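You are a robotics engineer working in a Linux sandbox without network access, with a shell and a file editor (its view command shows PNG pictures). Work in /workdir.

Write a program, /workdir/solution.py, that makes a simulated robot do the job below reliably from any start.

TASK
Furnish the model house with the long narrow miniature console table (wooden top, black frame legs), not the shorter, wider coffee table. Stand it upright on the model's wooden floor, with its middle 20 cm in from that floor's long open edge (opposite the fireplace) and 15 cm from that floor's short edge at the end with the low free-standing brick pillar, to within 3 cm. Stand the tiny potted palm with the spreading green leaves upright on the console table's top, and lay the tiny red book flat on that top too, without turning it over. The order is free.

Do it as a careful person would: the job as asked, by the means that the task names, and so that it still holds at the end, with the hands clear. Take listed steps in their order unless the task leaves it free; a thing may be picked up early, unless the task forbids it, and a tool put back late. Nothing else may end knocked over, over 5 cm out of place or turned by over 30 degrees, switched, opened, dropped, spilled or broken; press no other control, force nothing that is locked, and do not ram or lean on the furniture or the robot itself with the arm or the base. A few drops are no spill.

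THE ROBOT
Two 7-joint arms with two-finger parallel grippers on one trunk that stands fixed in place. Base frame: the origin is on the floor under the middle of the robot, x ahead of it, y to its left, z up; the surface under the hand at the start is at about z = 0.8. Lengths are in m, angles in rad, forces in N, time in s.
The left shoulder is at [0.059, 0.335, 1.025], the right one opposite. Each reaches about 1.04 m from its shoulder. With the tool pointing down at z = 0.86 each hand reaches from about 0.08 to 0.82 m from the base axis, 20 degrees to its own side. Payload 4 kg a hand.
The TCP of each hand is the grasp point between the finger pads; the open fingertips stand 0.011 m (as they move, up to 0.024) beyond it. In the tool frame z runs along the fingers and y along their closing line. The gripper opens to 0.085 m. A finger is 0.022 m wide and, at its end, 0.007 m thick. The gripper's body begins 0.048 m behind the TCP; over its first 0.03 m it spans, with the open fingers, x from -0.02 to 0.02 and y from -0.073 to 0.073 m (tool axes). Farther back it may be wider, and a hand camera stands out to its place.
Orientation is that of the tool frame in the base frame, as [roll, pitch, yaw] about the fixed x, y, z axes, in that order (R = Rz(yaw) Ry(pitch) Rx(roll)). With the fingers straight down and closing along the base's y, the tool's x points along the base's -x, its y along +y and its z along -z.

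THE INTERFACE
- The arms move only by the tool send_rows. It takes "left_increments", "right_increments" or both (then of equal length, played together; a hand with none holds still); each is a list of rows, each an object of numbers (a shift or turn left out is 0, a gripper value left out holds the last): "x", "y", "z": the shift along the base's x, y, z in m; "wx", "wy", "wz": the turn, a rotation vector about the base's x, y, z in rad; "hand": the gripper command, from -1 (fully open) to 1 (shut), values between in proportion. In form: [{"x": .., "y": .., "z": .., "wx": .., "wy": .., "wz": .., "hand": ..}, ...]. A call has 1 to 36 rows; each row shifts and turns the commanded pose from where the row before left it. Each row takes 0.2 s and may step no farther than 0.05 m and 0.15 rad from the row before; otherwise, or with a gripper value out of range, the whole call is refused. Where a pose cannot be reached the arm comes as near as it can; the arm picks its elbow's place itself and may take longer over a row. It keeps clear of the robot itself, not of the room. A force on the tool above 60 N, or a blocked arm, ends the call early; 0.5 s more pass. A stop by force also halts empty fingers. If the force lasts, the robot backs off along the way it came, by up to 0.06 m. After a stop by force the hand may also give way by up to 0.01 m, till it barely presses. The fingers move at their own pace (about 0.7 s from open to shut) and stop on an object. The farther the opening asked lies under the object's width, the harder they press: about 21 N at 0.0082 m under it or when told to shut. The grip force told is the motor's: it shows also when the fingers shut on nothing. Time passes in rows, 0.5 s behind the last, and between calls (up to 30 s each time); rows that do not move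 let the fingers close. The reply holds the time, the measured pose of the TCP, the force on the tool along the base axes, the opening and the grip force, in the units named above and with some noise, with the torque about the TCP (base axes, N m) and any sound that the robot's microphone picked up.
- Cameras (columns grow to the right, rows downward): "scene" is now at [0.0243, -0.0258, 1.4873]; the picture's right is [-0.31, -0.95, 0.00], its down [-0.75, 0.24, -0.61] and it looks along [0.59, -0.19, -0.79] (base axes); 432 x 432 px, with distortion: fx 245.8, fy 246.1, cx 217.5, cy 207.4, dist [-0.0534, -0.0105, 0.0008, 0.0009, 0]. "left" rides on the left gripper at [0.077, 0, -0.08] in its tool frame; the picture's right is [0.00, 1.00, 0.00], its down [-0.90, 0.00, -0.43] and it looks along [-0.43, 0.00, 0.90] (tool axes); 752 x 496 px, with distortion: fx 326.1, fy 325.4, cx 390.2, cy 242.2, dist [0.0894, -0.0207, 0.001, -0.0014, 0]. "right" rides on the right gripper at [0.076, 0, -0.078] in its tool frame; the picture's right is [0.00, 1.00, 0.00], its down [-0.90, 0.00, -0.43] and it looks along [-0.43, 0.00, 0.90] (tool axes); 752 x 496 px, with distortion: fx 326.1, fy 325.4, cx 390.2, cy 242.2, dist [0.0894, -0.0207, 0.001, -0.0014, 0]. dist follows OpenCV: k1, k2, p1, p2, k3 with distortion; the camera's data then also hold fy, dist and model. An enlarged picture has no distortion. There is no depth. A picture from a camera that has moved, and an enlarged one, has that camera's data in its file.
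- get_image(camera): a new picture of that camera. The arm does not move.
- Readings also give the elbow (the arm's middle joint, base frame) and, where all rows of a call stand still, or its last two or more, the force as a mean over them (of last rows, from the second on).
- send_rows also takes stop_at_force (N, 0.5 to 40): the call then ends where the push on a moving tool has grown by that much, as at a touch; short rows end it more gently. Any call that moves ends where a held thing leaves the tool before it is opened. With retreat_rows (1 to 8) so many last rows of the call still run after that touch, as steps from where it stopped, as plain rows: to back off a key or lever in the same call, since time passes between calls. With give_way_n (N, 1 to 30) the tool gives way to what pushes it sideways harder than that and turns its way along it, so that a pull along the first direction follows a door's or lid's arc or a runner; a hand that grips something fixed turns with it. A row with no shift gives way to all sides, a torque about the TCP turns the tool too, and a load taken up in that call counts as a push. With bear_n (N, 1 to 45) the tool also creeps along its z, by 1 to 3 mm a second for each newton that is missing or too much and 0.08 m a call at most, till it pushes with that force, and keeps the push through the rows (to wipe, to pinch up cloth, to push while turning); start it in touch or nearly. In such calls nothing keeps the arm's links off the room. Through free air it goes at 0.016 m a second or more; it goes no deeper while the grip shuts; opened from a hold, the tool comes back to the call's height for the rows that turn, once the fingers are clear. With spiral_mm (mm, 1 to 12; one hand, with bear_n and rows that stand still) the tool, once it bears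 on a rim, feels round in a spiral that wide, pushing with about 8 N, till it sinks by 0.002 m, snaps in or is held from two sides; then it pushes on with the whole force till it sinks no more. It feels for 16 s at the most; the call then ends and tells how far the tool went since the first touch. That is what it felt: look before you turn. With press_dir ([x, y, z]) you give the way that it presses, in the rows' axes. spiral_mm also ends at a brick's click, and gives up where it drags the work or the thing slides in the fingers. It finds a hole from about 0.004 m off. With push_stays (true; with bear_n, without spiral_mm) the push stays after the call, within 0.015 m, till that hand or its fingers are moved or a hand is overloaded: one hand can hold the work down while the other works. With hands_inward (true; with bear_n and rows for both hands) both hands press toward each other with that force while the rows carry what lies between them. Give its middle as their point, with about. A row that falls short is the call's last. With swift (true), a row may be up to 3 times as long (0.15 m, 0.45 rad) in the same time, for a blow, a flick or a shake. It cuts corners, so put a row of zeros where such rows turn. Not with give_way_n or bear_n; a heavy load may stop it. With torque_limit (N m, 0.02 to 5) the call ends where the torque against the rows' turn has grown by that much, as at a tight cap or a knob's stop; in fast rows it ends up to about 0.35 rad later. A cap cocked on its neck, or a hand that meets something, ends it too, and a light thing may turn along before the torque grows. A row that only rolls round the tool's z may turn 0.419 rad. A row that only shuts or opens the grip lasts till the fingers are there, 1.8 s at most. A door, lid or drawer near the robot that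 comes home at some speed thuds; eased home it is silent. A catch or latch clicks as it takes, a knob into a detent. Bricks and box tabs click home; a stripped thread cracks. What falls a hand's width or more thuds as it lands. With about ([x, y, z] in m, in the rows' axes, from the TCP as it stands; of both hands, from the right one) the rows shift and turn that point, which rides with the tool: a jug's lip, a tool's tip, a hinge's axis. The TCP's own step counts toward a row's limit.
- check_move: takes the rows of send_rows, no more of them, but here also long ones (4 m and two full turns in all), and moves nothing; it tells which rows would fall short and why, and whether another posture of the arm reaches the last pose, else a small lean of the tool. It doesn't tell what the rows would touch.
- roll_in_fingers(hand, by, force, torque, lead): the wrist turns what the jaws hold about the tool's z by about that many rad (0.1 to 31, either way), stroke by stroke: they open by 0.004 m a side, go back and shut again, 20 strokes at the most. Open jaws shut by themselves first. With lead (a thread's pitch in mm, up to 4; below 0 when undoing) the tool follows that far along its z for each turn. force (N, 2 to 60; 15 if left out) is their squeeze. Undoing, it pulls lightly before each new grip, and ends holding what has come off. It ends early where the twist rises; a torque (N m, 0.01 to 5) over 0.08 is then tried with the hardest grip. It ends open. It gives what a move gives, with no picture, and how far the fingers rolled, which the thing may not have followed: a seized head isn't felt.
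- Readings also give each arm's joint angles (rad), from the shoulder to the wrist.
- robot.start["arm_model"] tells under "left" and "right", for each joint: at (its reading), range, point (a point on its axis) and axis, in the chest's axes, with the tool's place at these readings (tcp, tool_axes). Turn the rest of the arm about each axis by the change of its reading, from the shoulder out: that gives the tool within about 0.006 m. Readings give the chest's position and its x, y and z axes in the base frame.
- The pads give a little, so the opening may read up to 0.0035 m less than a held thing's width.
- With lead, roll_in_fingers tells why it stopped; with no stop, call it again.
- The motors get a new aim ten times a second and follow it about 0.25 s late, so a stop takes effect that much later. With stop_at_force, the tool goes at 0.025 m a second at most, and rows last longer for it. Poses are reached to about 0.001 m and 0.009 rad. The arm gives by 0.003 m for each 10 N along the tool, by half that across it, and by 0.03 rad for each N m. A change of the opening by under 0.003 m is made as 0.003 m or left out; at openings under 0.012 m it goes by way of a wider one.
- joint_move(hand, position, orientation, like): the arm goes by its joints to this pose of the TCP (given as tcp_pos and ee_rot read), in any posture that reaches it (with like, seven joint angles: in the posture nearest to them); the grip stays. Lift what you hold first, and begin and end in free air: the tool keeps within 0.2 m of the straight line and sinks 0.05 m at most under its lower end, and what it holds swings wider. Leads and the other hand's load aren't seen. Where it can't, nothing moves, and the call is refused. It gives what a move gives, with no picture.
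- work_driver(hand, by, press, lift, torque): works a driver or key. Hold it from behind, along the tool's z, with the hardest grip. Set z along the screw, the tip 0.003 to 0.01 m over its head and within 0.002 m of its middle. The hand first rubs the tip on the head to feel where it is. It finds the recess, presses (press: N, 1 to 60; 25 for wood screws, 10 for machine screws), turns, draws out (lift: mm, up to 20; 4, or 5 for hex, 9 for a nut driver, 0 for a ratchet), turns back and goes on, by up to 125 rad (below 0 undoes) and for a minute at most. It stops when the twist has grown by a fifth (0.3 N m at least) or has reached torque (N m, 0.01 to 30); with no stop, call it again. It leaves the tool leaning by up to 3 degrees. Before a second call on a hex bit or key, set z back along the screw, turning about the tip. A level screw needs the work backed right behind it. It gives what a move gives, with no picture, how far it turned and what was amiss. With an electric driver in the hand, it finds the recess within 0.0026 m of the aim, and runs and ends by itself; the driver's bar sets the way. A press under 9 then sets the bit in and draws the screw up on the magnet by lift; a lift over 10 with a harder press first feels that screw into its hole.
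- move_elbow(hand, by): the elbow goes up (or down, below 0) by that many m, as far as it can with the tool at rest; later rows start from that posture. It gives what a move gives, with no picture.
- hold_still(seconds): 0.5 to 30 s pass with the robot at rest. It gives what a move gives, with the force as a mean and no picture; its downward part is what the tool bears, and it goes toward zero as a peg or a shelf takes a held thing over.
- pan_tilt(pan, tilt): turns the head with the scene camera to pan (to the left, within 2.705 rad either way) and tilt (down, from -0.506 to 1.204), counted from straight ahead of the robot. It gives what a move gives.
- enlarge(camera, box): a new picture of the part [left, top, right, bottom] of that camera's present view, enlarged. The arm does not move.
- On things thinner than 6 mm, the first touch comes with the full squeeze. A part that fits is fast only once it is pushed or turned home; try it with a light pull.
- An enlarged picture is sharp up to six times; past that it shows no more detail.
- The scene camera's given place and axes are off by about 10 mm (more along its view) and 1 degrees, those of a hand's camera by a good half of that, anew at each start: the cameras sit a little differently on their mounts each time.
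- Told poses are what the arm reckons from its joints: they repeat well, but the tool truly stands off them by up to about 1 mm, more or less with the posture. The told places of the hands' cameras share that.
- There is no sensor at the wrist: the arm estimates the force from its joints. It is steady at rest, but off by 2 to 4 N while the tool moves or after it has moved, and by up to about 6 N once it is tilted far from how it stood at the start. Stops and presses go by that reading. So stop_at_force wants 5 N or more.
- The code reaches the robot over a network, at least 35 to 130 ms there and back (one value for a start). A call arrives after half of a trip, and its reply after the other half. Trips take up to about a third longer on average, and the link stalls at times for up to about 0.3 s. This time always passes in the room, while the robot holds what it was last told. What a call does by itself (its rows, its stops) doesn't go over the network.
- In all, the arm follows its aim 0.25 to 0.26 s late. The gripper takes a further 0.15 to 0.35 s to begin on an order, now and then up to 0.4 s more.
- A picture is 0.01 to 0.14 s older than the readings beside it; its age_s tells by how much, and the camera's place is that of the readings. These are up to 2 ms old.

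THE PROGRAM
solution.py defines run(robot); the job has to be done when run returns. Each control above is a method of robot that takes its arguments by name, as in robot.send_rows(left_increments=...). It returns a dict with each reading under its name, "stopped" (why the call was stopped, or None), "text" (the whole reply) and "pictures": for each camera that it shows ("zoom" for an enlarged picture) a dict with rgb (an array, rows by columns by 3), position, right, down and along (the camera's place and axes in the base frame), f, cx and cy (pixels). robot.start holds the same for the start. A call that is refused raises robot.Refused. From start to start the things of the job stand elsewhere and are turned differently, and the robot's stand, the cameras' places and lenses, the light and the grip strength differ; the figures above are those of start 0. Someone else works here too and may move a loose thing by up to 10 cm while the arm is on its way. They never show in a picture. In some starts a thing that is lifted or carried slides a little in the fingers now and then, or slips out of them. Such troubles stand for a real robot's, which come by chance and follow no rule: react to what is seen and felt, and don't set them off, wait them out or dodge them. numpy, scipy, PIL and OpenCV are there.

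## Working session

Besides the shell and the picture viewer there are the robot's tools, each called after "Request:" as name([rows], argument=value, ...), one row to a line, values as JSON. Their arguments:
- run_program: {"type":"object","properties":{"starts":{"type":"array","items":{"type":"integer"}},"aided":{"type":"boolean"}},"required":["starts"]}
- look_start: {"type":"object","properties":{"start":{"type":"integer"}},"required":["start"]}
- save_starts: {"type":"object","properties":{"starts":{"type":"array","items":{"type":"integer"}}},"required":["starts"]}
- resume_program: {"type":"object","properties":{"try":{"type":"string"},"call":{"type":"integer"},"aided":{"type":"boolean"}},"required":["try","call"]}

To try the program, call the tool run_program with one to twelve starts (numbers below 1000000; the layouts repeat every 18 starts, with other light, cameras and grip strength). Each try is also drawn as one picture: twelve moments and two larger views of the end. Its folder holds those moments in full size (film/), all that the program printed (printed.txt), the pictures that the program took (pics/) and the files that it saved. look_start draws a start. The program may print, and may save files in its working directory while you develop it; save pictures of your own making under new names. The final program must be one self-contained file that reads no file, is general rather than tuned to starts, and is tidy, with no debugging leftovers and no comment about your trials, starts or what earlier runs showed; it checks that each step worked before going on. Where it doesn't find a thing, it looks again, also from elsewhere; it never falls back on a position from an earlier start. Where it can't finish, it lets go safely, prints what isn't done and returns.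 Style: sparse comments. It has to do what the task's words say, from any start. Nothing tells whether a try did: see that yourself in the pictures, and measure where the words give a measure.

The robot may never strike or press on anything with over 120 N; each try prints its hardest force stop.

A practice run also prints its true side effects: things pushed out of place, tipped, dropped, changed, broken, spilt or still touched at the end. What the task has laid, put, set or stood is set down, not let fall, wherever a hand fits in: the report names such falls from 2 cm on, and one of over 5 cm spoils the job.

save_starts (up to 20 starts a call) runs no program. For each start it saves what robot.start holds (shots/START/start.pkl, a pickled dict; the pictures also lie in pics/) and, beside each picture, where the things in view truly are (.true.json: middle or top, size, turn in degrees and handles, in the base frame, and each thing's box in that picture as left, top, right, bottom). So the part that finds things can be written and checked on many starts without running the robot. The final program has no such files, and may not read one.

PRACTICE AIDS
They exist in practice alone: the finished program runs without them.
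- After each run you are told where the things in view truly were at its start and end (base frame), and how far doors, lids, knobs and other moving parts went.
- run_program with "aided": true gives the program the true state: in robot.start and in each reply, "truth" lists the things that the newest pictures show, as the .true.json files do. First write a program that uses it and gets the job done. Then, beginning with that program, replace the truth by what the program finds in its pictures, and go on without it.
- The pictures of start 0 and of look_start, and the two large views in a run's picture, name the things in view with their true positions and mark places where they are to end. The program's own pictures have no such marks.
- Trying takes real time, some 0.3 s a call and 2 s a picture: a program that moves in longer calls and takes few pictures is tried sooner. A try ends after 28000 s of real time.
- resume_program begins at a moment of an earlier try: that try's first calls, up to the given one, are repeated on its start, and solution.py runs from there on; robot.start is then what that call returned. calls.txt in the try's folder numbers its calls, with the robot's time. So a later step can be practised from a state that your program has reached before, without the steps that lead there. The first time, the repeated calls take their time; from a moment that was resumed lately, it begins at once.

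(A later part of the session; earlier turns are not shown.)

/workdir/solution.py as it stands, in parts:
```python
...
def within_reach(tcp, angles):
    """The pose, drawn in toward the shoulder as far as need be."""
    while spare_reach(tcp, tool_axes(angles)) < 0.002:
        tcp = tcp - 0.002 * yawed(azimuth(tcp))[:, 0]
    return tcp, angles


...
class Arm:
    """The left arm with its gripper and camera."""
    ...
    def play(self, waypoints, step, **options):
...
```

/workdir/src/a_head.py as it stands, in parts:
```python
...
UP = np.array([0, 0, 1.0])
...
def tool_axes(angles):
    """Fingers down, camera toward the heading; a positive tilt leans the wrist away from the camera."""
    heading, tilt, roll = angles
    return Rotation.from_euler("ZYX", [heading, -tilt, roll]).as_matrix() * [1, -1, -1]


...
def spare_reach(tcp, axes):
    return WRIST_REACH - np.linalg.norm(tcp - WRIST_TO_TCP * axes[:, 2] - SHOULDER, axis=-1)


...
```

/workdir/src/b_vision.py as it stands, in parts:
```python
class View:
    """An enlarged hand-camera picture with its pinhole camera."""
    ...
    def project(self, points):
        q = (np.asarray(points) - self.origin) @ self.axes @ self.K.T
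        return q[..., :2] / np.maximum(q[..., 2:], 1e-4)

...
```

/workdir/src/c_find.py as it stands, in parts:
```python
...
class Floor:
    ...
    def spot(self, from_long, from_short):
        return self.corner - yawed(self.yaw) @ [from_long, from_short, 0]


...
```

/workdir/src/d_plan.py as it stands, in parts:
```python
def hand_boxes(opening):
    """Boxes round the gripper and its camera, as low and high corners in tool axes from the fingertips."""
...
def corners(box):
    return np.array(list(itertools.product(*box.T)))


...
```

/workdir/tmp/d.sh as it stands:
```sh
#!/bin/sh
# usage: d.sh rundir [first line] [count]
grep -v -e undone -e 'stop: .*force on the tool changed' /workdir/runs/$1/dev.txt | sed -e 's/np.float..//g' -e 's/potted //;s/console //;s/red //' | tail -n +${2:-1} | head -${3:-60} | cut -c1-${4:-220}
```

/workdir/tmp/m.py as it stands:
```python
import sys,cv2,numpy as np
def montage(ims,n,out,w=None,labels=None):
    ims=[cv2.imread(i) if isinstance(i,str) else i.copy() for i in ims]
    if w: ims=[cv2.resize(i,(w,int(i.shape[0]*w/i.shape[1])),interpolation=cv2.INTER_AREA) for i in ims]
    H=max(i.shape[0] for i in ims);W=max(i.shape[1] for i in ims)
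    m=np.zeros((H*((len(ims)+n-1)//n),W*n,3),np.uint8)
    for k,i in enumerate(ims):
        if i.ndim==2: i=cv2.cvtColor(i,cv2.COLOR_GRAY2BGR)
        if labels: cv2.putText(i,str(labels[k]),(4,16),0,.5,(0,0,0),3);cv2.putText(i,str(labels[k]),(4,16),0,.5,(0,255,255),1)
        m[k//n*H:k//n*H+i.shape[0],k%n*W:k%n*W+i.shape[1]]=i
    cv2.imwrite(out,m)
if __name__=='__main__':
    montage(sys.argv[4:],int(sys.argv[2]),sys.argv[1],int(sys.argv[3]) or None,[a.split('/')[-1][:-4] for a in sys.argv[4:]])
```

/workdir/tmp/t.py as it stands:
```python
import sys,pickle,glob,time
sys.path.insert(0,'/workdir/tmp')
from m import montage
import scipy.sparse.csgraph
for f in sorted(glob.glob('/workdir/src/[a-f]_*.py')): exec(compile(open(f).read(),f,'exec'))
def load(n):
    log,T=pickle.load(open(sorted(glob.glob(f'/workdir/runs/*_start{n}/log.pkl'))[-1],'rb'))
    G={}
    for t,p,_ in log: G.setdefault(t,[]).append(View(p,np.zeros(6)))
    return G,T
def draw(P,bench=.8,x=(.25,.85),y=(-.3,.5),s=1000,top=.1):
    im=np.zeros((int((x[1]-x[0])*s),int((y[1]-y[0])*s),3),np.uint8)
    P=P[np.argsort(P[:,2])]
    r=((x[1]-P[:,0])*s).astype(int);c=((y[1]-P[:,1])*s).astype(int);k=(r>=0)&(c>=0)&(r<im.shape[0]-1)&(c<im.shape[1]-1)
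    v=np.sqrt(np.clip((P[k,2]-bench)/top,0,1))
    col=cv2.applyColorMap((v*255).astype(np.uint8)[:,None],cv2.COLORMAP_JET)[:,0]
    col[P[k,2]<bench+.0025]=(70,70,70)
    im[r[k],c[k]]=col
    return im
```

```bash
cd /workdir && grep -l ', 180)' runs/01[1-8]*/dev.txt; grep -n stop runs/018_start113/dev.txt | head -12 | cut -c1-220; echo; sh tmp/d.sh 018_start109 29 9 250; cd tmp; cat > v.py <<'EOF'
from t import *
ims=[]
for f in ['018_start109/scan153.pkl','018_start109/scan183.pkl','018_start109/scan206.pkl']:
    scan,truth,bench,floor,mount=pickle.load(open('../runs/'+f,'rb'))
    t=truth['miniature book'];print(t)
    c=np.array(t['centre'])
    for v in scan.views[:4]:
        u=v.project(c).astype(int);h=60
        im=cv2.copyMakeBorder(v.rgb[...,::-1],h,h,h,h,0)[u[1]:u[1]+2*h,u[0]:u[0]+2*h]
        ims.append(cv2.resize(im,(280,280),interpolation=cv2.INTER_CUBIC))
montage(ims,4,'v.png')
EOF
python3 v.py
```

```text
runs/018_start109/dev.txt
34:#108    stop: stopped in row 16 (left hand): the force on the tool changed by as much as  [0.4097, -0.0952, 0.8533] 0.0237 17.1
41:#133    stop: stopped in row 7 (left hand): the force on the tool changed by as much as w [0.5935, 0.3037, 0.8247] 0.022 0.3
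47:#140    stop: stopped in row 11 (left hand): the force on the tool changed by as much as  [0.4158, -0.0953, 0.8739] 0.0116 18.0
54:#165    stop: stopped in row 10 (left hand): the force on the tool changed by as much as  [0.5054, 0.3004, 0.8237] 0.0308 0.1
60:#172    stop: stopped in row 12 (left hand): the force on the tool changed by as much as  [0.4566, -0.0972, 0.8747] 0.0196 17.5

#153 grasp book [0.53, 0.1636, 0.8247] [-1.925, 0.1, 0.0] 0.012 0.022 (1.8, -8.5)
#156 offset -0.0002297908925104511 
#158 touch True off 0.8
#161 picked book [0.53, 0.1638, 0.8257] [-1.925, 0.101, 0.0016] 0.0115 16.4 ([0.529, 0.161, 0.802], -20.0, 0)
#161 place [0.4649, -0.1465, 0.85] 3.16
#161 way 36 len 0.39 z [33, 14, 29, 14, 23, 23, 23, 23, 23, 23, 53, 60]
#163    stop: stopped in row 8 (left hand): the held thing left the tool; the commanded p [0.4622, -0.1071, 0.8827] 0.0067 0.0
#175 scan 4 [0.84] ('table', [0.4999, -0.1466, 0.8129], 1, ([0.5, -0.146, 0.831], 91.0, 0)) (' book', [0.4693, -0.106, 0.8123], 174, ([0.469, -0.106, 0.814], -96.0, 180))
#183 scan 4 [0.24, 0.43] (' book', [0.4692, -0.106, 0.8132], 174, ([0.469, -0.106, 0.814], -96.0, 180))
{'name': 'miniature book', 'centre': [0.529, 0.161, 0.802], 'size': [0.012, 0.016, 0.004], 'yaw': -22.0, 'tilt': 0, 'foot_top_z': [0.8, 0.803]}
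{'name': 'miniature book', 'centre': [0.469, -0.106, 0.814], 'size': [0.012, 0.016, 0.004], 'yaw': -96.0, 'tilt': 180, 'foot_top_z': [0.812, 0.816]}
{'name': 'miniature book', 'centre': [0.465, -0.148, 0.851], 'size': [0.012, 0.016, 0.004], 'yaw': -89.0, 'tilt': 180, 'foot_top_z': [0.849, 0.853]}
```

View /workdir/tmp/v.png

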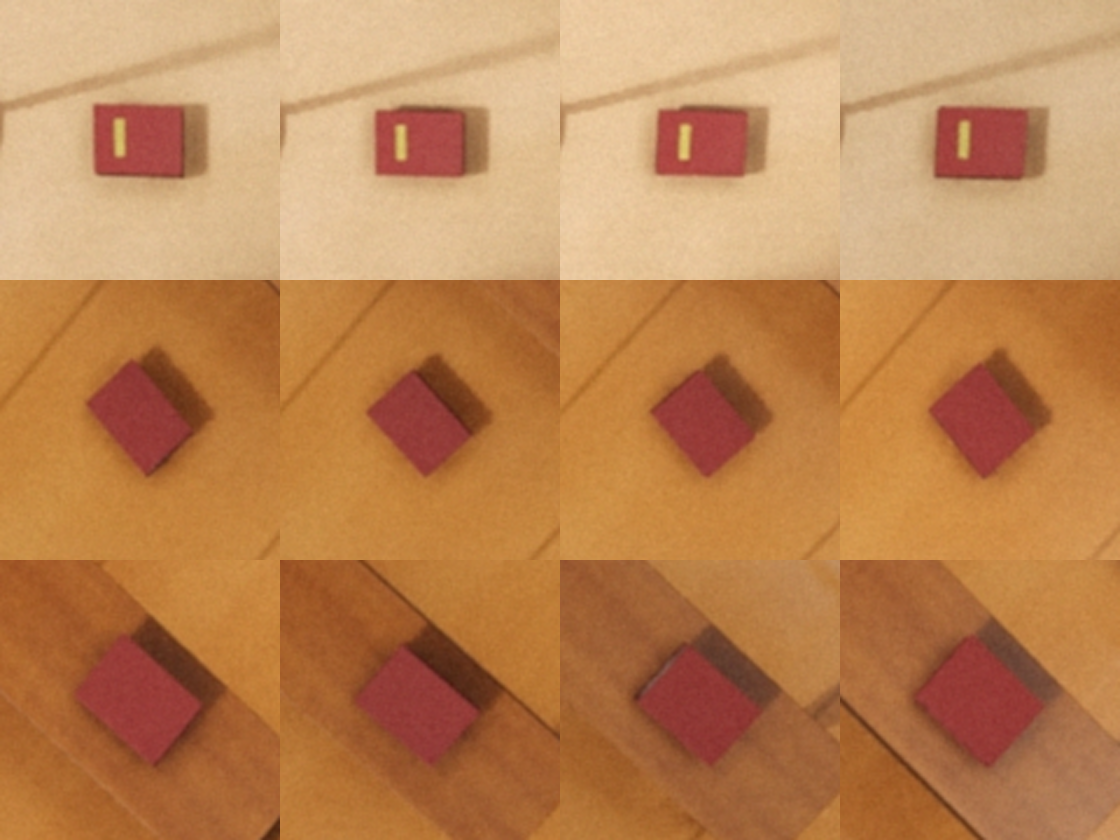

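```bash
cd /workdir && sed -n '90,110p' runs/018_start113/calls.txt | cut -c1-330; cd tmp; cat > v.py <<'EOF'
from t import *
np.set_printoptions(precision=4,suppress=True,linewidth=150)
for n in (92,94,95,96,99,102,105):
    load,start,end,cloud,p=pickle.load(open('../runs/018_start113/way%03d.pkl'%n,'rb'))
    print(n,start,end[0],spare_reach(start[0],tool_axes(start[1])))
    if n==92: print(p[-14:])
EOF
python3 v.py
```

```text
90 130.7 s send_rows
91 132.1 s send_rows
92 132.2 s enlarge
93 140.0 s send_rows
94 141.4 s send_rows
95 143.4 s send_rows
96 145.5 s send_rows
97 148.2 s send_rows
98 148.3 s enlarge
99 150.1 s send_rows
100 152.5 s send_rows
101 152.7 s enlarge
102 155.3 s send_rows
103 157.7 s send_rows
104 157.9 s enlarge
105 161.7 s send_rows
106 164.2 s send_rows
107 164.3 s enlarge
108 168.0 s send_rows
109 169.2 s send_rows
110 171.2 s send_rows
92 (array([0.4954, 0.1488, 0.8473]), array([ 0.002 ,  0.305 , -0.0016])) [ 0.4103 -0.0977  0.8593] 0.3191644655998945
[[ 0.4342  0.0256  0.8908]
 [ 0.4462  0.0216  0.8908]
 [ 0.4542  0.0096  0.8894]
 [ 0.4542 -0.0024  0.8278]
 [ 0.4542 -0.0144  0.8278]
 [ 0.4542 -0.0264  0.8278]
 [ 0.4542 -0.0384  0.8277]
 [ 0.4502 -0.0504  0.8273]
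 [ 0.4502 -0.0504  0.8273]
 [ 0.4502 -0.0624  0.8274]
 [ 0.4502 -0.0744  0.8274]
 [ 0.4502 -0.0864  0.8274]
 [ 0.4502 -0.0984  0.8274]
 [ 0.4502 -0.0984  0.8274]]
94 (array([ 0.4102, -0.0982,  0.874 ]), array([ 0.003 ,  0.305 , -0.0036])) [ 0.4103 -0.0977  0.8593] 0.203134191305413
95 (array([ 0.4103, -0.0984,  0.8734]), array([ 0.005 ,  0.307 , -0.0066])) [ 0.4103 -0.0977  0.8593] 0.2040409940367287
96 (array([ 0.4104, -0.0987,  0.8732]), array([ 0.004 ,  0.309 , -0.0036])) [ 0.4103 -0.0977  0.8593] 0.20344521411492245
99 (array([ 0.4109, -0.0989,  0.8534]), array([ 0.004 ,  0.309 , -0.0056])) [ 0.4111 -0.0991  0.8593] 0.20860760855874338
102 (array([ 0.4104, -0.0963,  0.8535]), array([0.001 , 0.293 , 0.0086])) [ 0.4098 -0.0958  0.8593] 0.20486530772404798
105 (array([ 0.4103, -0.0956,  0.8533]), array([ 0.004 ,  0.305 , -0.0004])) [ 0.4103 -0.0955  0.8593] 0.2096666943058082
```

View /workdir/runs/018_start113/film.png

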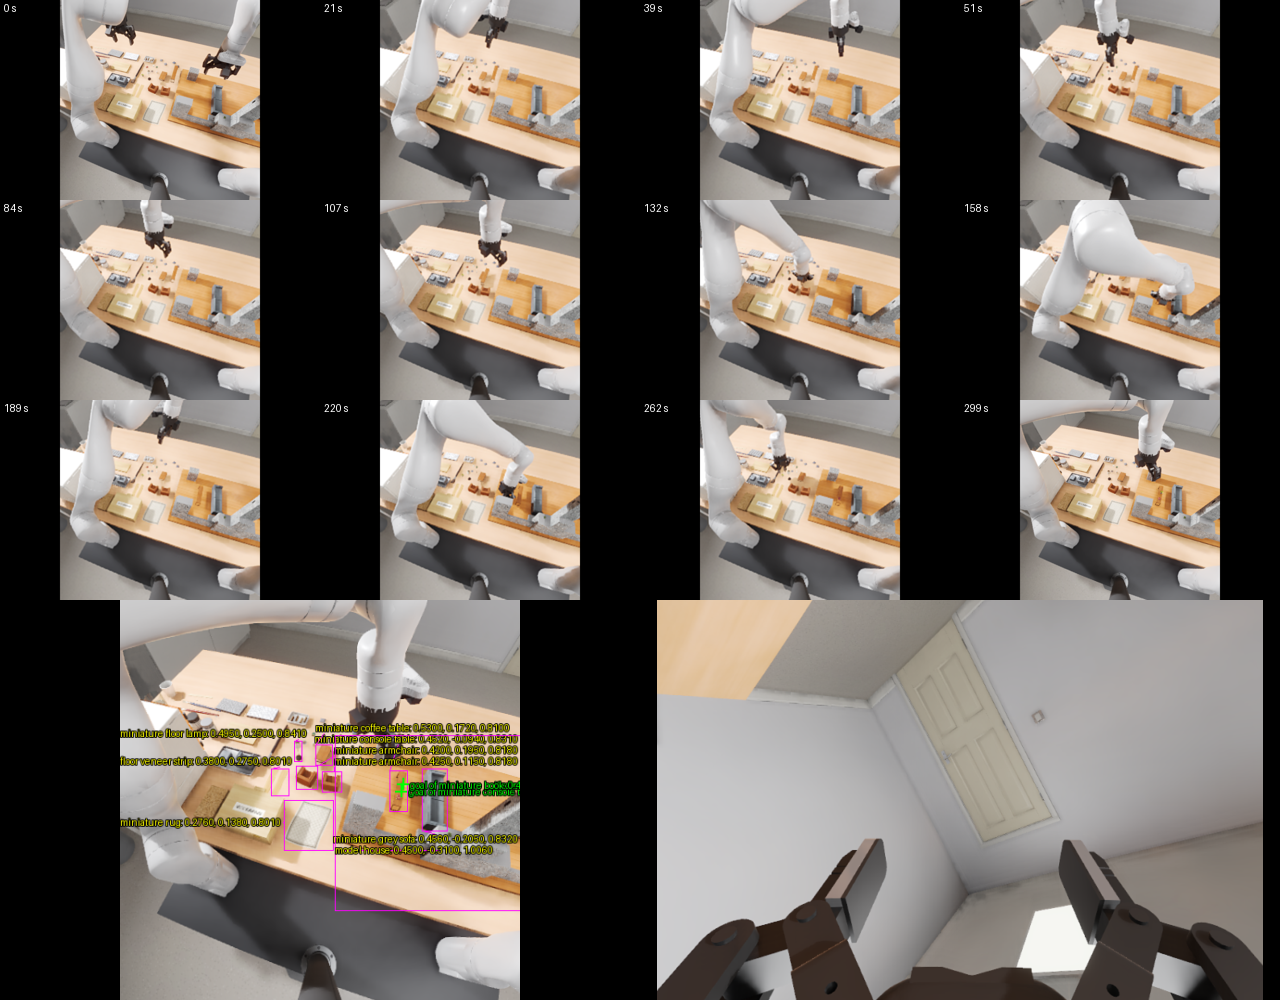

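```bash
cd /workdir && cat runs/018_start113/printed.txt | head; ls runs/018_start113/film; python3 - <<'EOF'
import json,glob
for t in json.load(open(glob.glob('shots/0/pics/*scene*.true.json')[0])) if glob.glob('shots/0/pics/*scene*.true.json') else []:
    print({k:v for k,v in t.items() if k in('name','centre','top','size','yaw')}) if isinstance(t,dict) and ('model' in t['name'] or 'fire' in t['name']) else 0
EOF
cd tmp; python3 - <<'EOF'
import cv2,glob
from m import montage
f=sorted(glob.glob('../runs/018_start113/film/*'))
a=cv2.imread(f[7]);print(a.shape,f[7])
b=cv2.imread('../start0/pics/000_scene.png');c=cv2.imread('../start0/pics/000_right.png')
montage([cv2.resize(a,(700,int(700*a.shape[0]/a.shape[1]))),cv2.resize(b,(700,700),interpolation=cv2.INTER_CUBIC)],2,'v.png')
EOF
```

```text
the console table is no longer where it was seen
nothing bears the console table
nothing bears the console table
nothing bears the console table
Done.
00_0s.png
01_21s.png
02_39s.png
03_51s.png
04_84s.png
05_107s.png
06_132s.png
07_158s.png
08_189s.png
09_220s.png
10_262s.png
11_299s.png
(400, 640, 3) ../runs/018_start113/film/07_158s.png
```

View /workdir/tmp/v.png

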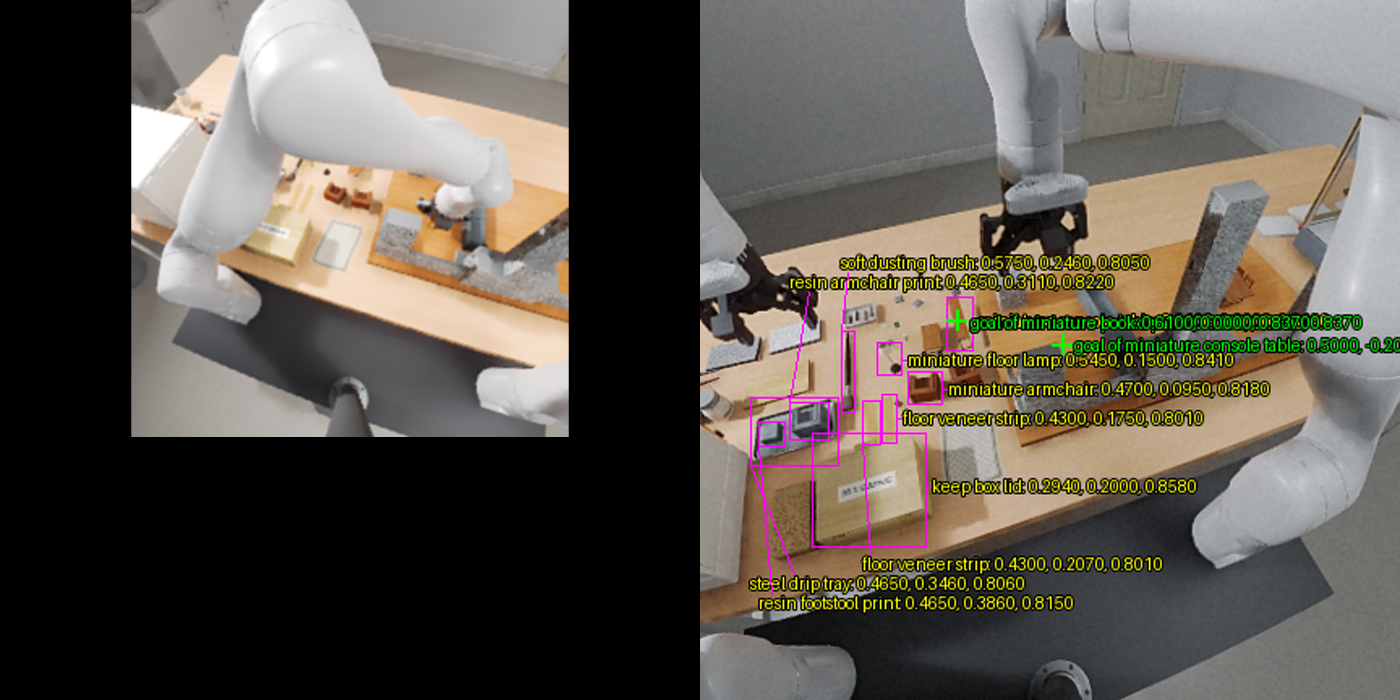

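```bash
cd /workdir/tmp; cat > v.py <<'EOF'
from t import *
load,start,end,cloud,p=pickle.load(open('../runs/018_start113/way095.pkl','rb'))
a=draw(cloud,x=(.2,.8),y=(-.4,.3),top=.2)
ax=tool_axes(start[1])
for b in hand_boxes(.026):
    c=(corners(b)+[0,0,.024])@ax.T+start[0]
    cv2.polylines(a,[cv2.convexHull(np.int32(np.c_[(.3-c[:,1])*1000,(.8-c[:,0])*1000]))],True,(255,255,255),1)
scan,truth,bench,floor,mount=pickle.load(open('../runs/018_start113/scan041.pkl','rb'))
print(floor,[ (k,t.get('centre'),t.get('size')) for k,t in truth.items() if 'model' in k or 'fire' in k])
ims=[a]+[scan.views[i].rgb[...,::-1] for i in (12,13,14)]
montage(ims,2,'v.png',700)
EOF
python3 v.py
```

```text
Floor(corner=array([0.65021802, 0.05164294, 0.81174525]), yaw=np.float64(0.0)) [('model right room floor', None, [0.13, 0.22]), ('model house', [0.45, -0.31, 1.006], [0.72, 0.4, 0.412])]
```

View /workdir/tmp/v.png

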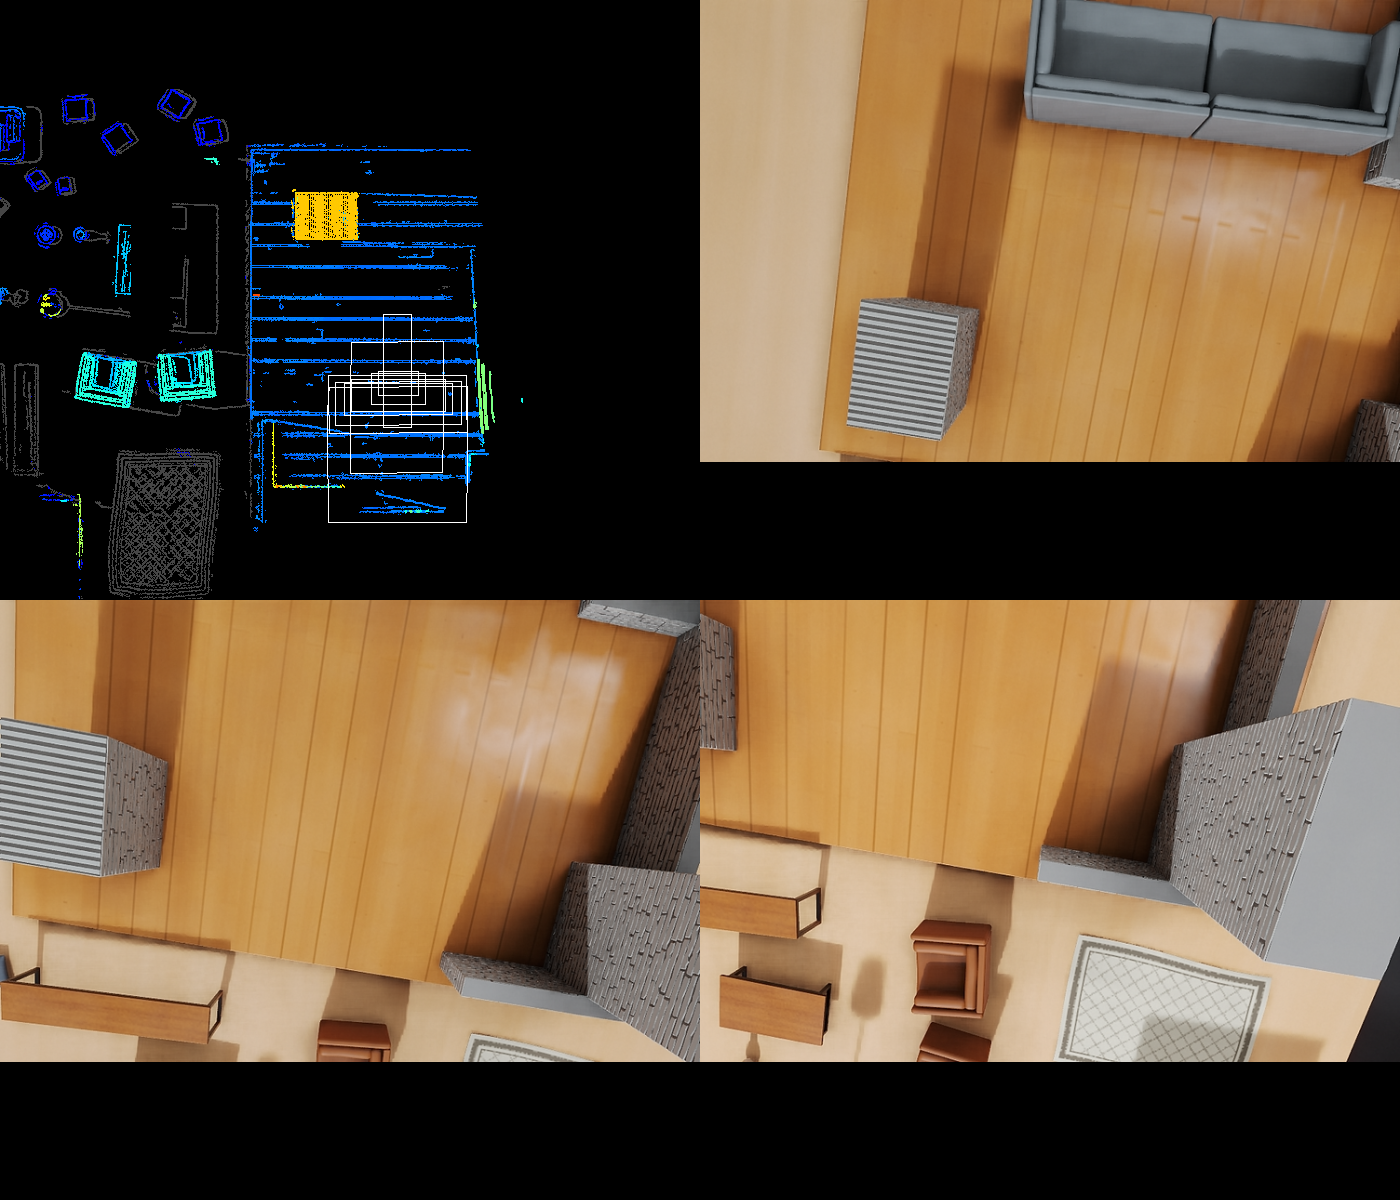

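```bash
cd /workdir/tmp; ls ../shots | tr '\n' ' '; cat > v.py <<'EOF'
from t import *
import json
# boxes as inset from long edge (from,to), from short edge (from,to), height over floor
B=[(.265,.32,.003,.02,.06),(.315,.39,.003,.075,.17),(.36,.39,.075,.22,.08),(.30,.39,.22,.45,.17)]
ims=[]
for s in (0,1,2,3,4,5):
    st=pickle.load(open(f'../shots/{s}/start.pkl','rb'))
    T=json.load(open(glob.glob(f'../shots/{s}/pics/*scene*.true.json')[0]))
    if isinstance(T,dict): T=T.get('things') or list(T.values())[0]
    h=[t for t in T if t['name']=='model house'][0]['centre'];c=np.array([h[0]+.2,h[1]+.36,.812])
    p=st['pictures']['right'];im=np.ascontiguousarray(p['rgb'][...,::-1])
    R=np.array([p['right'],p['down'],p['along']]);K=np.array([[p['f'],0,p['cx']],[0,p.get('fy',p['f']),p['cy']],[0,0,1]])
    ims.append(im);print(s,c,np.round(p['position'],3),np.round(p['along'],2))
montage(ims,2,'v.png',700)
EOF
python3 v.py
```

```text
0 1 10 11 12 13 14 15 16 17 2 3 4 5 6 7 8 9 Traceback (most recent call last):
  File "/workdir/tmp/v.py", line 10, in <module>
    h=[t for t in T if t['name']=='model house'][0]['centre'];c=np.array([h[0]+.2,h[1]+.36,.812])
      ~~~~~~~~~~~~~~~~~~~~~~~~~~~~~~~~~~~~~~~~~~^^^
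IndexError: list index out of range
```

View /workdir/tmp/v.png

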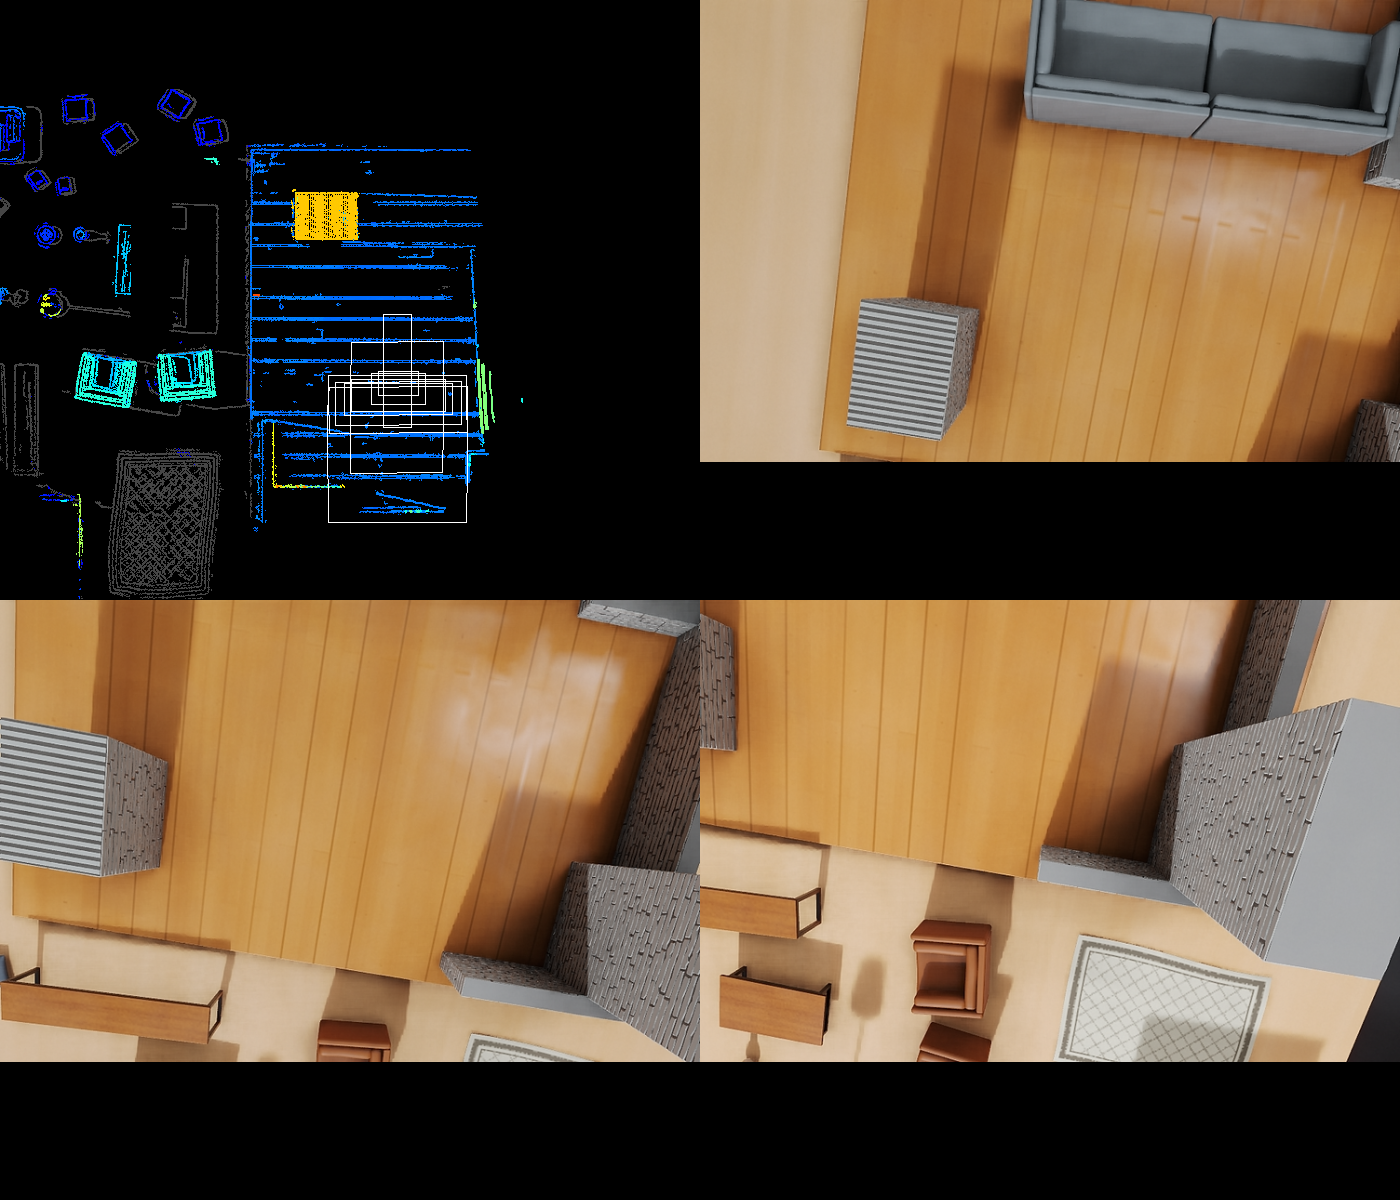

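```bash
cd /workdir; cat src/[a-f]_*.py > solution.py; cat >> solution.py <<'EOF'

def run(robot):
    import pickle
    if 'left' not in robot.start.get('pictures', {}): robot.start['pictures'] = robot.get_image(camera='left')['pictures']
    arm = Arm(robot); out = []
    for x, y, z, h, t in [(0.5, -0.05, 1.08, 0, 0.0), (0.45, -0.08, 1.1, 0.7, -0.1), (0.52, -0.1, 1.08, 0.5, 0.0), (0.45, 0.05, 1.1, 1.2, -0.2), (0.42, -0.1, 1.12, 1.4, -0.2)]:
        arm.play([within_reach(np.array([x, y, z]), np.array([h, t, 0]))], 0.04)
        out.append(robot.enlarge(camera='left', box=[0, 0, 752, 496])['pictures']['zoom'])
    pickle.dump(out, open('walls.pkl', 'wb'))
EOF
```

```text
(no output)
```

Request:
resume_program(try="018_start113", call=49)

```text
start 113: the program ran to its end; ended at 88 s after 11 calls; force stops 0; side effects: none; picture: runs/019_start113/film.png
truly, at the start (base frame, m): miniature console table middle [0.579, 0.095, 0.818], turned 92.0 degrees; model right room floor top [0.435, -0.05, 0.812], turned 90.0 degrees; miniature potted palm middle [0.504, 0.302, 0.811], turned 149.0 degrees; miniature console top top [0.579, 0.095, 0.837], turned 92.0 degrees; miniature book middle [0.593, 0.305, 0.802], turned 45.0 degrees; miniature grey sofa middle [0.456, -0.205, 0.832], turned 94.0 degrees; miniature log middle [0.313, -0.22, 0.844], turned 90.0 degrees; resin armchair print middle [0.415, 0.411, 0.822], turned -180.0 degrees; soft dusting brush middle [0.525, 0.346, 0.805], turned 179.0 degrees; miniature log middle [0.311, -0.228, 0.847], turned 90.0 degrees; model house middle [0.45, -0.31, 1.006], turned 90.0 degrees; miniature log middle [0.31, -0.215, 0.834], turned 90.0 degrees; miniature floor lamp middle [0.495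, 0.25, 0.841], turned 90.0 degrees; miniature log middle [0.31, -0.235, 0.844], turned 90.0 degrees; miniature log middle [0.313, -0.227, 0.834], turned 90.0 degrees; miniature log middle [0.313, -0.234, 0.835], turned 90.0 degrees
truly, at the end (base frame, m): miniature console table middle [0.579, 0.095, 0.818], turned 92.0 degrees; model right room floor top [0.435, -0.05, 0.812], turned 90.0 degrees; miniature console top top [0.579, 0.095, 0.837], turned 92.0 degrees; miniature book middle [0.593, 0.305, 0.802], turned 45.0 degrees; miniature box tree middle [0.303, -0.213, 0.928], turned 90.0 degrees; miniature grey sofa middle [0.456, -0.205, 0.832], turned 94.0 degrees; miniature log middle [0.313, -0.22, 0.844], turned 90.0 degrees; miniature log middle [0.311, -0.228, 0.847], turned 90.0 degrees; model house middle [0.45, -0.31, 1.006], turned 90.0 degrees; miniature log middle [0.31, -0.235, 0.844], turned 90.0 degrees; miniature log middle [0.31, -0.215, 0.834], turned 90.0 degrees; miniature log middle [0.313, -0.234, 0.835], turned 90.0 degrees; miniature log middle [0.313, -0.227, 0.834], turned 90.0 degrees; miniature log middle [0.311, -0.24, 0.834], turned 90.0 degrees; miniature armchair middle [0.425, 0.115, 0.818], turned -175.0 degrees; miniature coffee table middle [0.54, 0.165, 0.81], turned 87.0 degrees
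truly, parts that move: curing box door turns from 0 (shut) to 115 (open) degrees: 0 at the start, 0 to 0 on the way, 0 at the end; keep box lid turns from 0 (shut) to 105 (open) degrees: -0 at the start, -0 to -0 on the way, -0 at the end
```

```bash
cd /workdir/tmp; cat > v.py <<'EOF'
from t import *
B=[(.265,.32,.003,.02,.06),(.315,.39,.003,.075,.17),(.36,.39,.075,.22,.08),(.30,.39,.22,.45,.1)]
scan,truth,bench,floor,mount=pickle.load(open('../runs/018_start113/scan041.pkl','rb'))
V=[View(p,mount) for p in pickle.load(open('../runs/019_start113/walls.pkl','rb'))]
ims=[]
for v in [V[0],V[2],V[3],V[4]]:
    im=v.rgb[...,::-1].copy()
    for a0,a1,b0,b1,h in B:
        c=[floor.spot(a,b)+z*UP for a in (a0,a1) for b in (b0,b1) for z in (0,h)];u=np.int32(v.project(np.array(c)))
        for i in range(8):
            for j in (1,2,4):
                if not i&j: cv2.line(im,tuple(u[i]),tuple(u[i|j]),(0,255,0),1)
    ims.append(im)
montage(ims,2,'v.png')
EOF
python3 v.py
```

```text
(no output)
```

View /workdir/tmp/v.png

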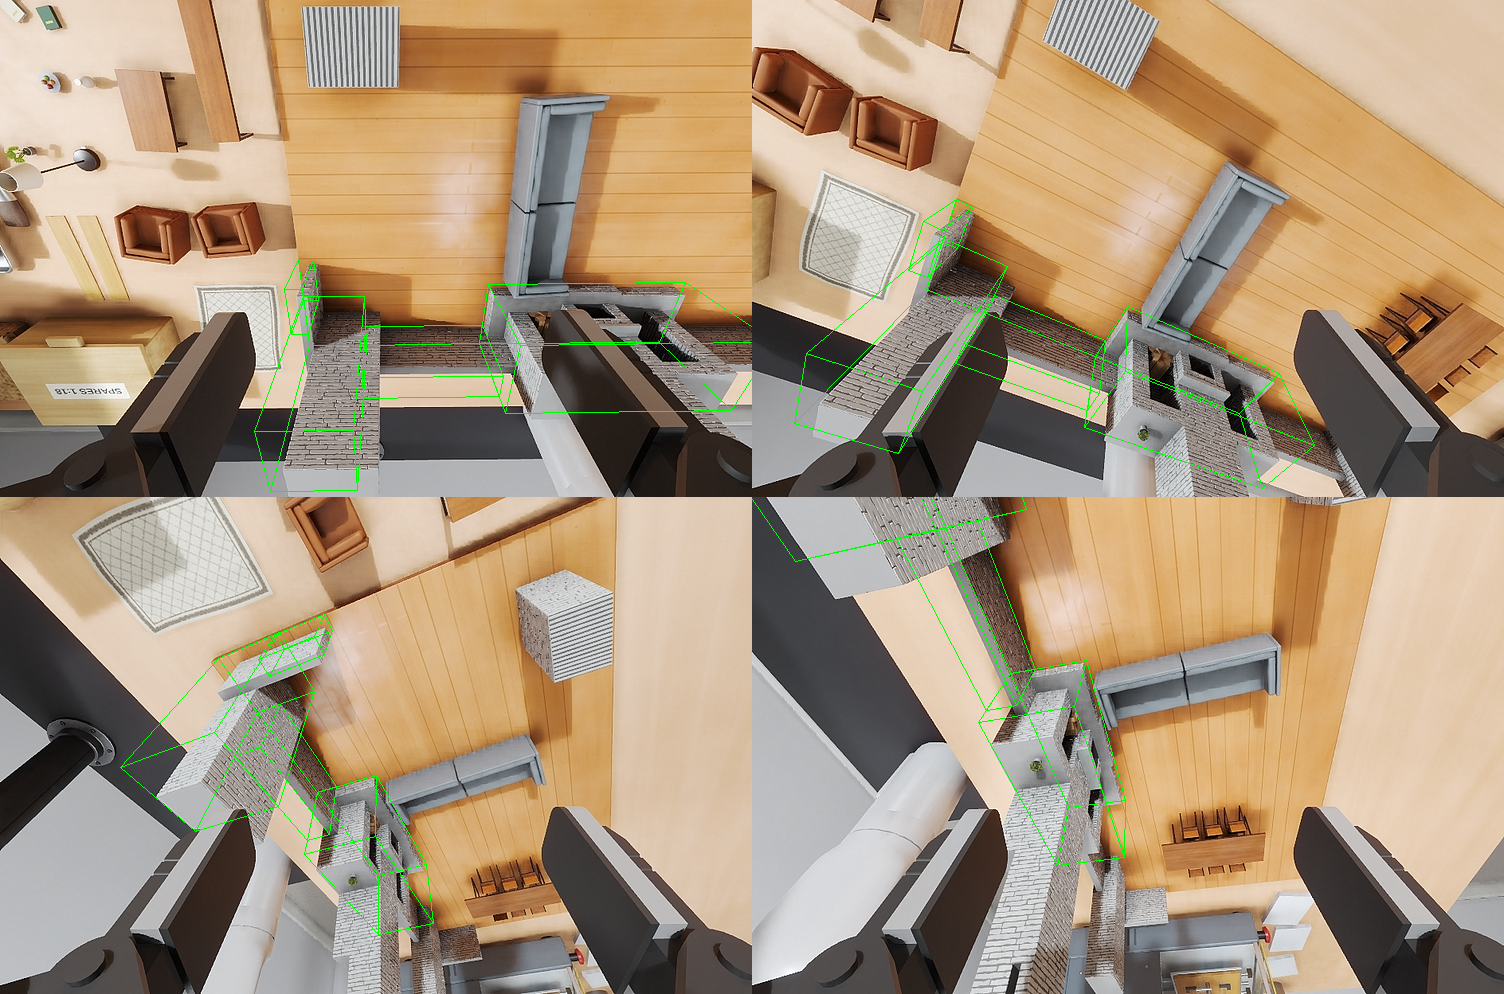

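```bash
cd /workdir; cat src/[a-f]_*.py > solution.py; cat >> solution.py <<'EOF'

def run(robot):
    print(robot.start['text'][:900])
    print(robot.hold_still(seconds=1)['text'][:900])
    r = robot.send_rows(left_increments=[{'z': -0.004}, {'z': 0}]); print(r['text'][:900])
    robot.enlarge(camera='scene', box=[230, 130, 400, 300])
    robot.get_image(camera='left')
EOF
```

```text
(no output)
```

Request:
resume_program(try="018_start113", call=94)

```text
start 113: the program ran to its end; ended at 144 s after 4 calls; force stops 0; side effects: console is still touched; picture: runs/020_start113/film.png
truly, at the start (base frame, m): miniature console table middle [0.579, 0.095, 0.818], turned 92.0 degrees; model right room floor top [0.435, -0.05, 0.812], turned 90.0 degrees; miniature potted palm middle [0.504, 0.302, 0.811], turned 149.0 degrees; miniature console top top [0.579, 0.095, 0.837], turned 92.0 degrees; miniature book middle [0.593, 0.305, 0.802], turned 45.0 degrees; miniature grey sofa middle [0.456, -0.205, 0.832], turned 94.0 degrees; miniature log middle [0.313, -0.22, 0.844], turned 90.0 degrees; resin armchair print middle [0.415, 0.411, 0.822], turned -180.0 degrees; soft dusting brush middle [0.525, 0.346, 0.805], turned 179.0 degrees; miniature log middle [0.311, -0.228, 0.847], turned 90.0 degrees; model house middle [0.45, -0.31, 1.006], turned 90.0 degrees; miniature log middle [0.31, -0.215, 0.834], turned 90.0 degrees; miniature floor lamp middle [0.495, 0.25, 0.841], turned 90.0 degrees; miniature log middle [0.31, -0.235, 0.844], turned 90.0 degrees; miniature log middle [0.313, -0.227, 0.834], turned 90.0 degrees; miniature log middle [0.313, -0.234, 0.835], turned 90.0 degrees
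truly, at the end (base frame, m): miniature console table middle [0.451, -0.097, 0.834], turned 90.0 degrees; model right room floor top [0.435, -0.05, 0.812], turned 90.0 degrees; miniature console top top [0.451, -0.097, 0.852], turned 90.0 degrees; miniature grey sofa middle [0.456, -0.205, 0.832], turned 94.0 degrees; miniature box tree middle [0.303, -0.213, 0.928], turned 90.0 degrees; model house middle [0.45, -0.31, 1.006], turned 90.0 degrees; miniature armchair middle [0.425, 0.115, 0.818], turned -175.0 degrees; miniature rug middle [0.276, 0.138, 0.801], its own corners [[0.346, 0.083, 0.801], [0.347, 0.182, 0.801], [0.208, 0.19, 0.801], [0.207, 0.092, 0.801]], 100% lying open; miniature coffee table middle [0.54, 0.165, 0.81], turned 87.0 degrees; miniature armchair middle [0.42, 0.195, 0.818], turned 170.0 degrees; miniature floor lamp middle [0.495, 0.25, 0.841], turned 90.0 degrees; floor veneer strip middle [0.38, 0.275, 0.801], turned -180.0 degrees; miniature dining table middle [0.472, -0.494, 0.834], turned 90.0 degrees; floor veneer strip middle [0.38, 0.307, 0.801], turned -178.0 degrees; keep box lid middle [0.244, 0.3, 0.858], turned to -0.0 degrees (shut 0.0, open 105.0); wooden keep box middle [0.24, 0.3, 0.827], turned 90.0 degrees
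truly, parts that move: keep box lid turns from 0 (shut) to 105 (open) degrees: -0 at the start, -0 to -0 on the way, -0 at the end
79, 0.8668]
left_ee_rot: [3.14, -0.304, 0.002]
left_contact_force: [1.0, 2.1, -0.9]
left_mean force: [0.95, 1.94, -0.87]
left_wrist_torque: [-0.21, 0.34, 0.11]
left_width: 0.0241
left_gripper_force: 18.9
left_joint angles: [1.084, 0.649, 0.093, 1.604, 0.297, 0.749, -1.22]
left_elbow: [0.184, 0.107, 1.3601]
right_tcp_pos: [0.5072, -0.4717, 1.4626]
right_ee_rot: [2.23, 0.941, 1.836]
right_contact_force: [-1.7, -3.4, -1.9]
right_mean force: [-1.75, -3.36, -1.89]
right_wrist_torque: [0.2, -0.46, 0.63]
right_width: 0.0852
right_gripper_force: 0.1
right_joint angles: [-0.393, -0.241, -0.037, 1.346, -0.082, 0.836, 2.69]
right_elbow: [-0.0348, -0.296, 1.433]
left joints allow a turn about the tool's z of: [4.887, -2.618]
chest position: [0.0, 0.0001, 1.0249]
chest axes: [[1.0, 0.0, 0.0], [0.0, 1.0, 0.0], [0.0, 0.0, 1.0]]
head pan, tilt: [0.311, 1.058]
t: 143.0
left_tcp_pos: [0.4099, -0.0979, 0.8668]
left_ee_rot: [3.14, -0.304, 0.002]
left_contact_force: [0.8, 2.3, -0.9]
left_mean force: [0.94, 2.17, -0.89]
left_wrist_torque: [-0.23, 0.31, 0.11]
left_width: 0.0241
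left_gripper_force: 19.5
left_joint angles: [1.084, 0.649, 0.093, 1.602, 0.297, 0.749, -1.22]
left_elbow: [0.184, 0.107, 1.3601]
right_tcp_pos: [0.5072, -0.4717, 1.4626]
right_ee_rot: [2.23, 0.941, 1.836]
right_contact_force: [-1.8, -3.3, -1.8]
right_mean force: [-1.75, -3.36, -1.9]
right_wrist_torque: [0.2, -0.47, 0.61]
right_width: 0.0852
right_gripper_force: 0.0
right_joint angles: [-0.393, -0.241, -0.037, 1.346, -0.082, 0.836, 2.69]
right_elbow: [-0.0348, -0.296, 1.433]
chest position: [0.0, 0.0001, 1.0249]
chest axes: [[1.0, 0.0, 0.0], [0.0, 1.0, 0.0], [0.0, 0.0, 1.0]]
head pan, tilt: [0.311, 1.058]
t: 144.0
left_tcp_pos: [0.4101, -0.098, 0.8621]
left_ee_rot: [3.14, -0.304, 0.002]
left_contact_force: [0.3, 2.3, 0.1]
left_wrist_torque: [-0.37, 0.17, 0.04]
left_width: 0.0241
left_gripper_force: 19.4
left_joint angles: [1.086, 0.656, 0.094, 1.606, 0.298, 0.74, -1.223]
left_elbow: [0.185, 0.1051, 1.3581]
right_tcp_pos: [0.5073, -0.4717, 1.4626]
right_ee_rot: [2.23, 0.941, 1.836]
right_contact_force: [-1.7, -3.3, -1.9]
right_wrist_torque: [0.19, -0.46, 0.58]
right_width: 0.0852
right_gripper_force: 0.0
right_joint angles: [-0.393, -0.241, -0.037, 1.346, -0.082, 0.836, 2.69]
right_elbow: [-0.0348, -0.296, 1.433]
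left joints allow a turn about the tool's z of: [4.887, -2.618]
chest position: [0.0, 0.0001, 1.0249]
chest axes: [[1.0, 0.0, 0.0], [0.0, 1.0, 0.0], [0.0, 0.0, 1.0]]
head pan, tilt: [0.311, 1.058]
```

```bash
cd /workdir; cat runs/020_start113/printed.txt | grep -v right_ | cut -c1-300; ls runs/020_start113/pics | tail -6
```

```text
t: 141.4
left_tcp_pos: [0.4099, -0.0979, 0.8668]
left_ee_rot: [3.14, -0.304, 0.002]
left_contact_force: [1.0, 2.1, -0.9]
left_mean force: [0.95, 1.94, -0.87]
left_wrist_torque: [-0.21, 0.34, 0.11]
left_width: 0.0241
left_gripper_force: 18.9
left_joint angles: [1.084, 0.649, 0.093, 1.604, 0.297, 0.749, -1.22]
left_elbow: [0.184, 0.107, 1.3601]
left joints allow a turn about the tool's z of: [4.887, -2.618]
chest position: [0.0, 0.0001, 1.0249]
chest axes: [[1.0, 0.0, 0.0], [0.0, 1.0, 0.0], [0.0, 0.0, 1.0]]
head pan, tilt: [0.311, 1.058]
t: 143.0
left_tcp_pos: [0.4099, -0.0979, 0.8668]
left_ee_rot: [3.14, -0.304, 0.002]
left_contact_force: [0.8, 2.3, -0.9]
left_mean force: [0.94, 2.17, -0.89]
left_wrist_torque: [-0.23, 0.31, 0.11]
left_width: 0.0241
left_gripper_force: 19.5
left_joint angles: [1.084, 0.649, 0.093, 1.602, 0.297, 0.749, -1.22]
left_elbow: [0.184, 0.107, 1.3601]
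chest position: [0.0, 0.0001, 1.0249]
chest axes: [[1.0, 0.0, 0.0], [0.0, 1.0, 0.0], [0.0, 0.0, 1.0]]
head pan, tilt: [0.311, 1.058]
t: 144.0
left_tcp_pos: [0.4101, -0.098, 0.8621]
left_ee_rot: [3.14, -0.304, 0.002]
left_contact_force: [0.3, 2.3, 0.1]
left_wrist_torque: [-0.37, 0.17, 0.04]
left_width: 0.0241
left_gripper_force: 19.4
left_joint angles: [1.086, 0.656, 0.094, 1.606, 0.298, 0.74, -1.223]
left_elbow: [0.185, 0.1051, 1.3581]
left joints allow a turn about the tool's z of: [4.887, -2.618]
chest position: [0.0, 0.0001, 1.0249]
chest axes: [[1.0, 0.0, 0.0], [0.0, 1.0, 0.0], [0.0, 0.0, 1.0]]
head pan, tilt: [0.311, 1.058]
118_zoom.json
118_zoom.png
119_left.json
119_left.png
```

```bash
cd /workdir/tmp; sed -i 's/^B=.*/B=[(.268,.39,.008,.025,.055),(.33,.39,.02,.09,.175),(.365,.39,.09,.22,.055),(.30,.39,.215,.45,.025),(.322,.39,.225,.45,.11),(.325,.39,.285,.40,.3)]/' v.py; sed -i 's/\[V\[0\],V\[2\],V\[3\],V\[4\]\]/[V[0],V[2],V[3],V[4]]/; s/^montage(ims,2.*/montage([ims[0][200:,200:],ims[1][200:,:552],ims[2][100:,:552],ims[3][:,100:652]],2,"v.png",760)/' v.py; python3 v.py
```

```text
(no output)
```

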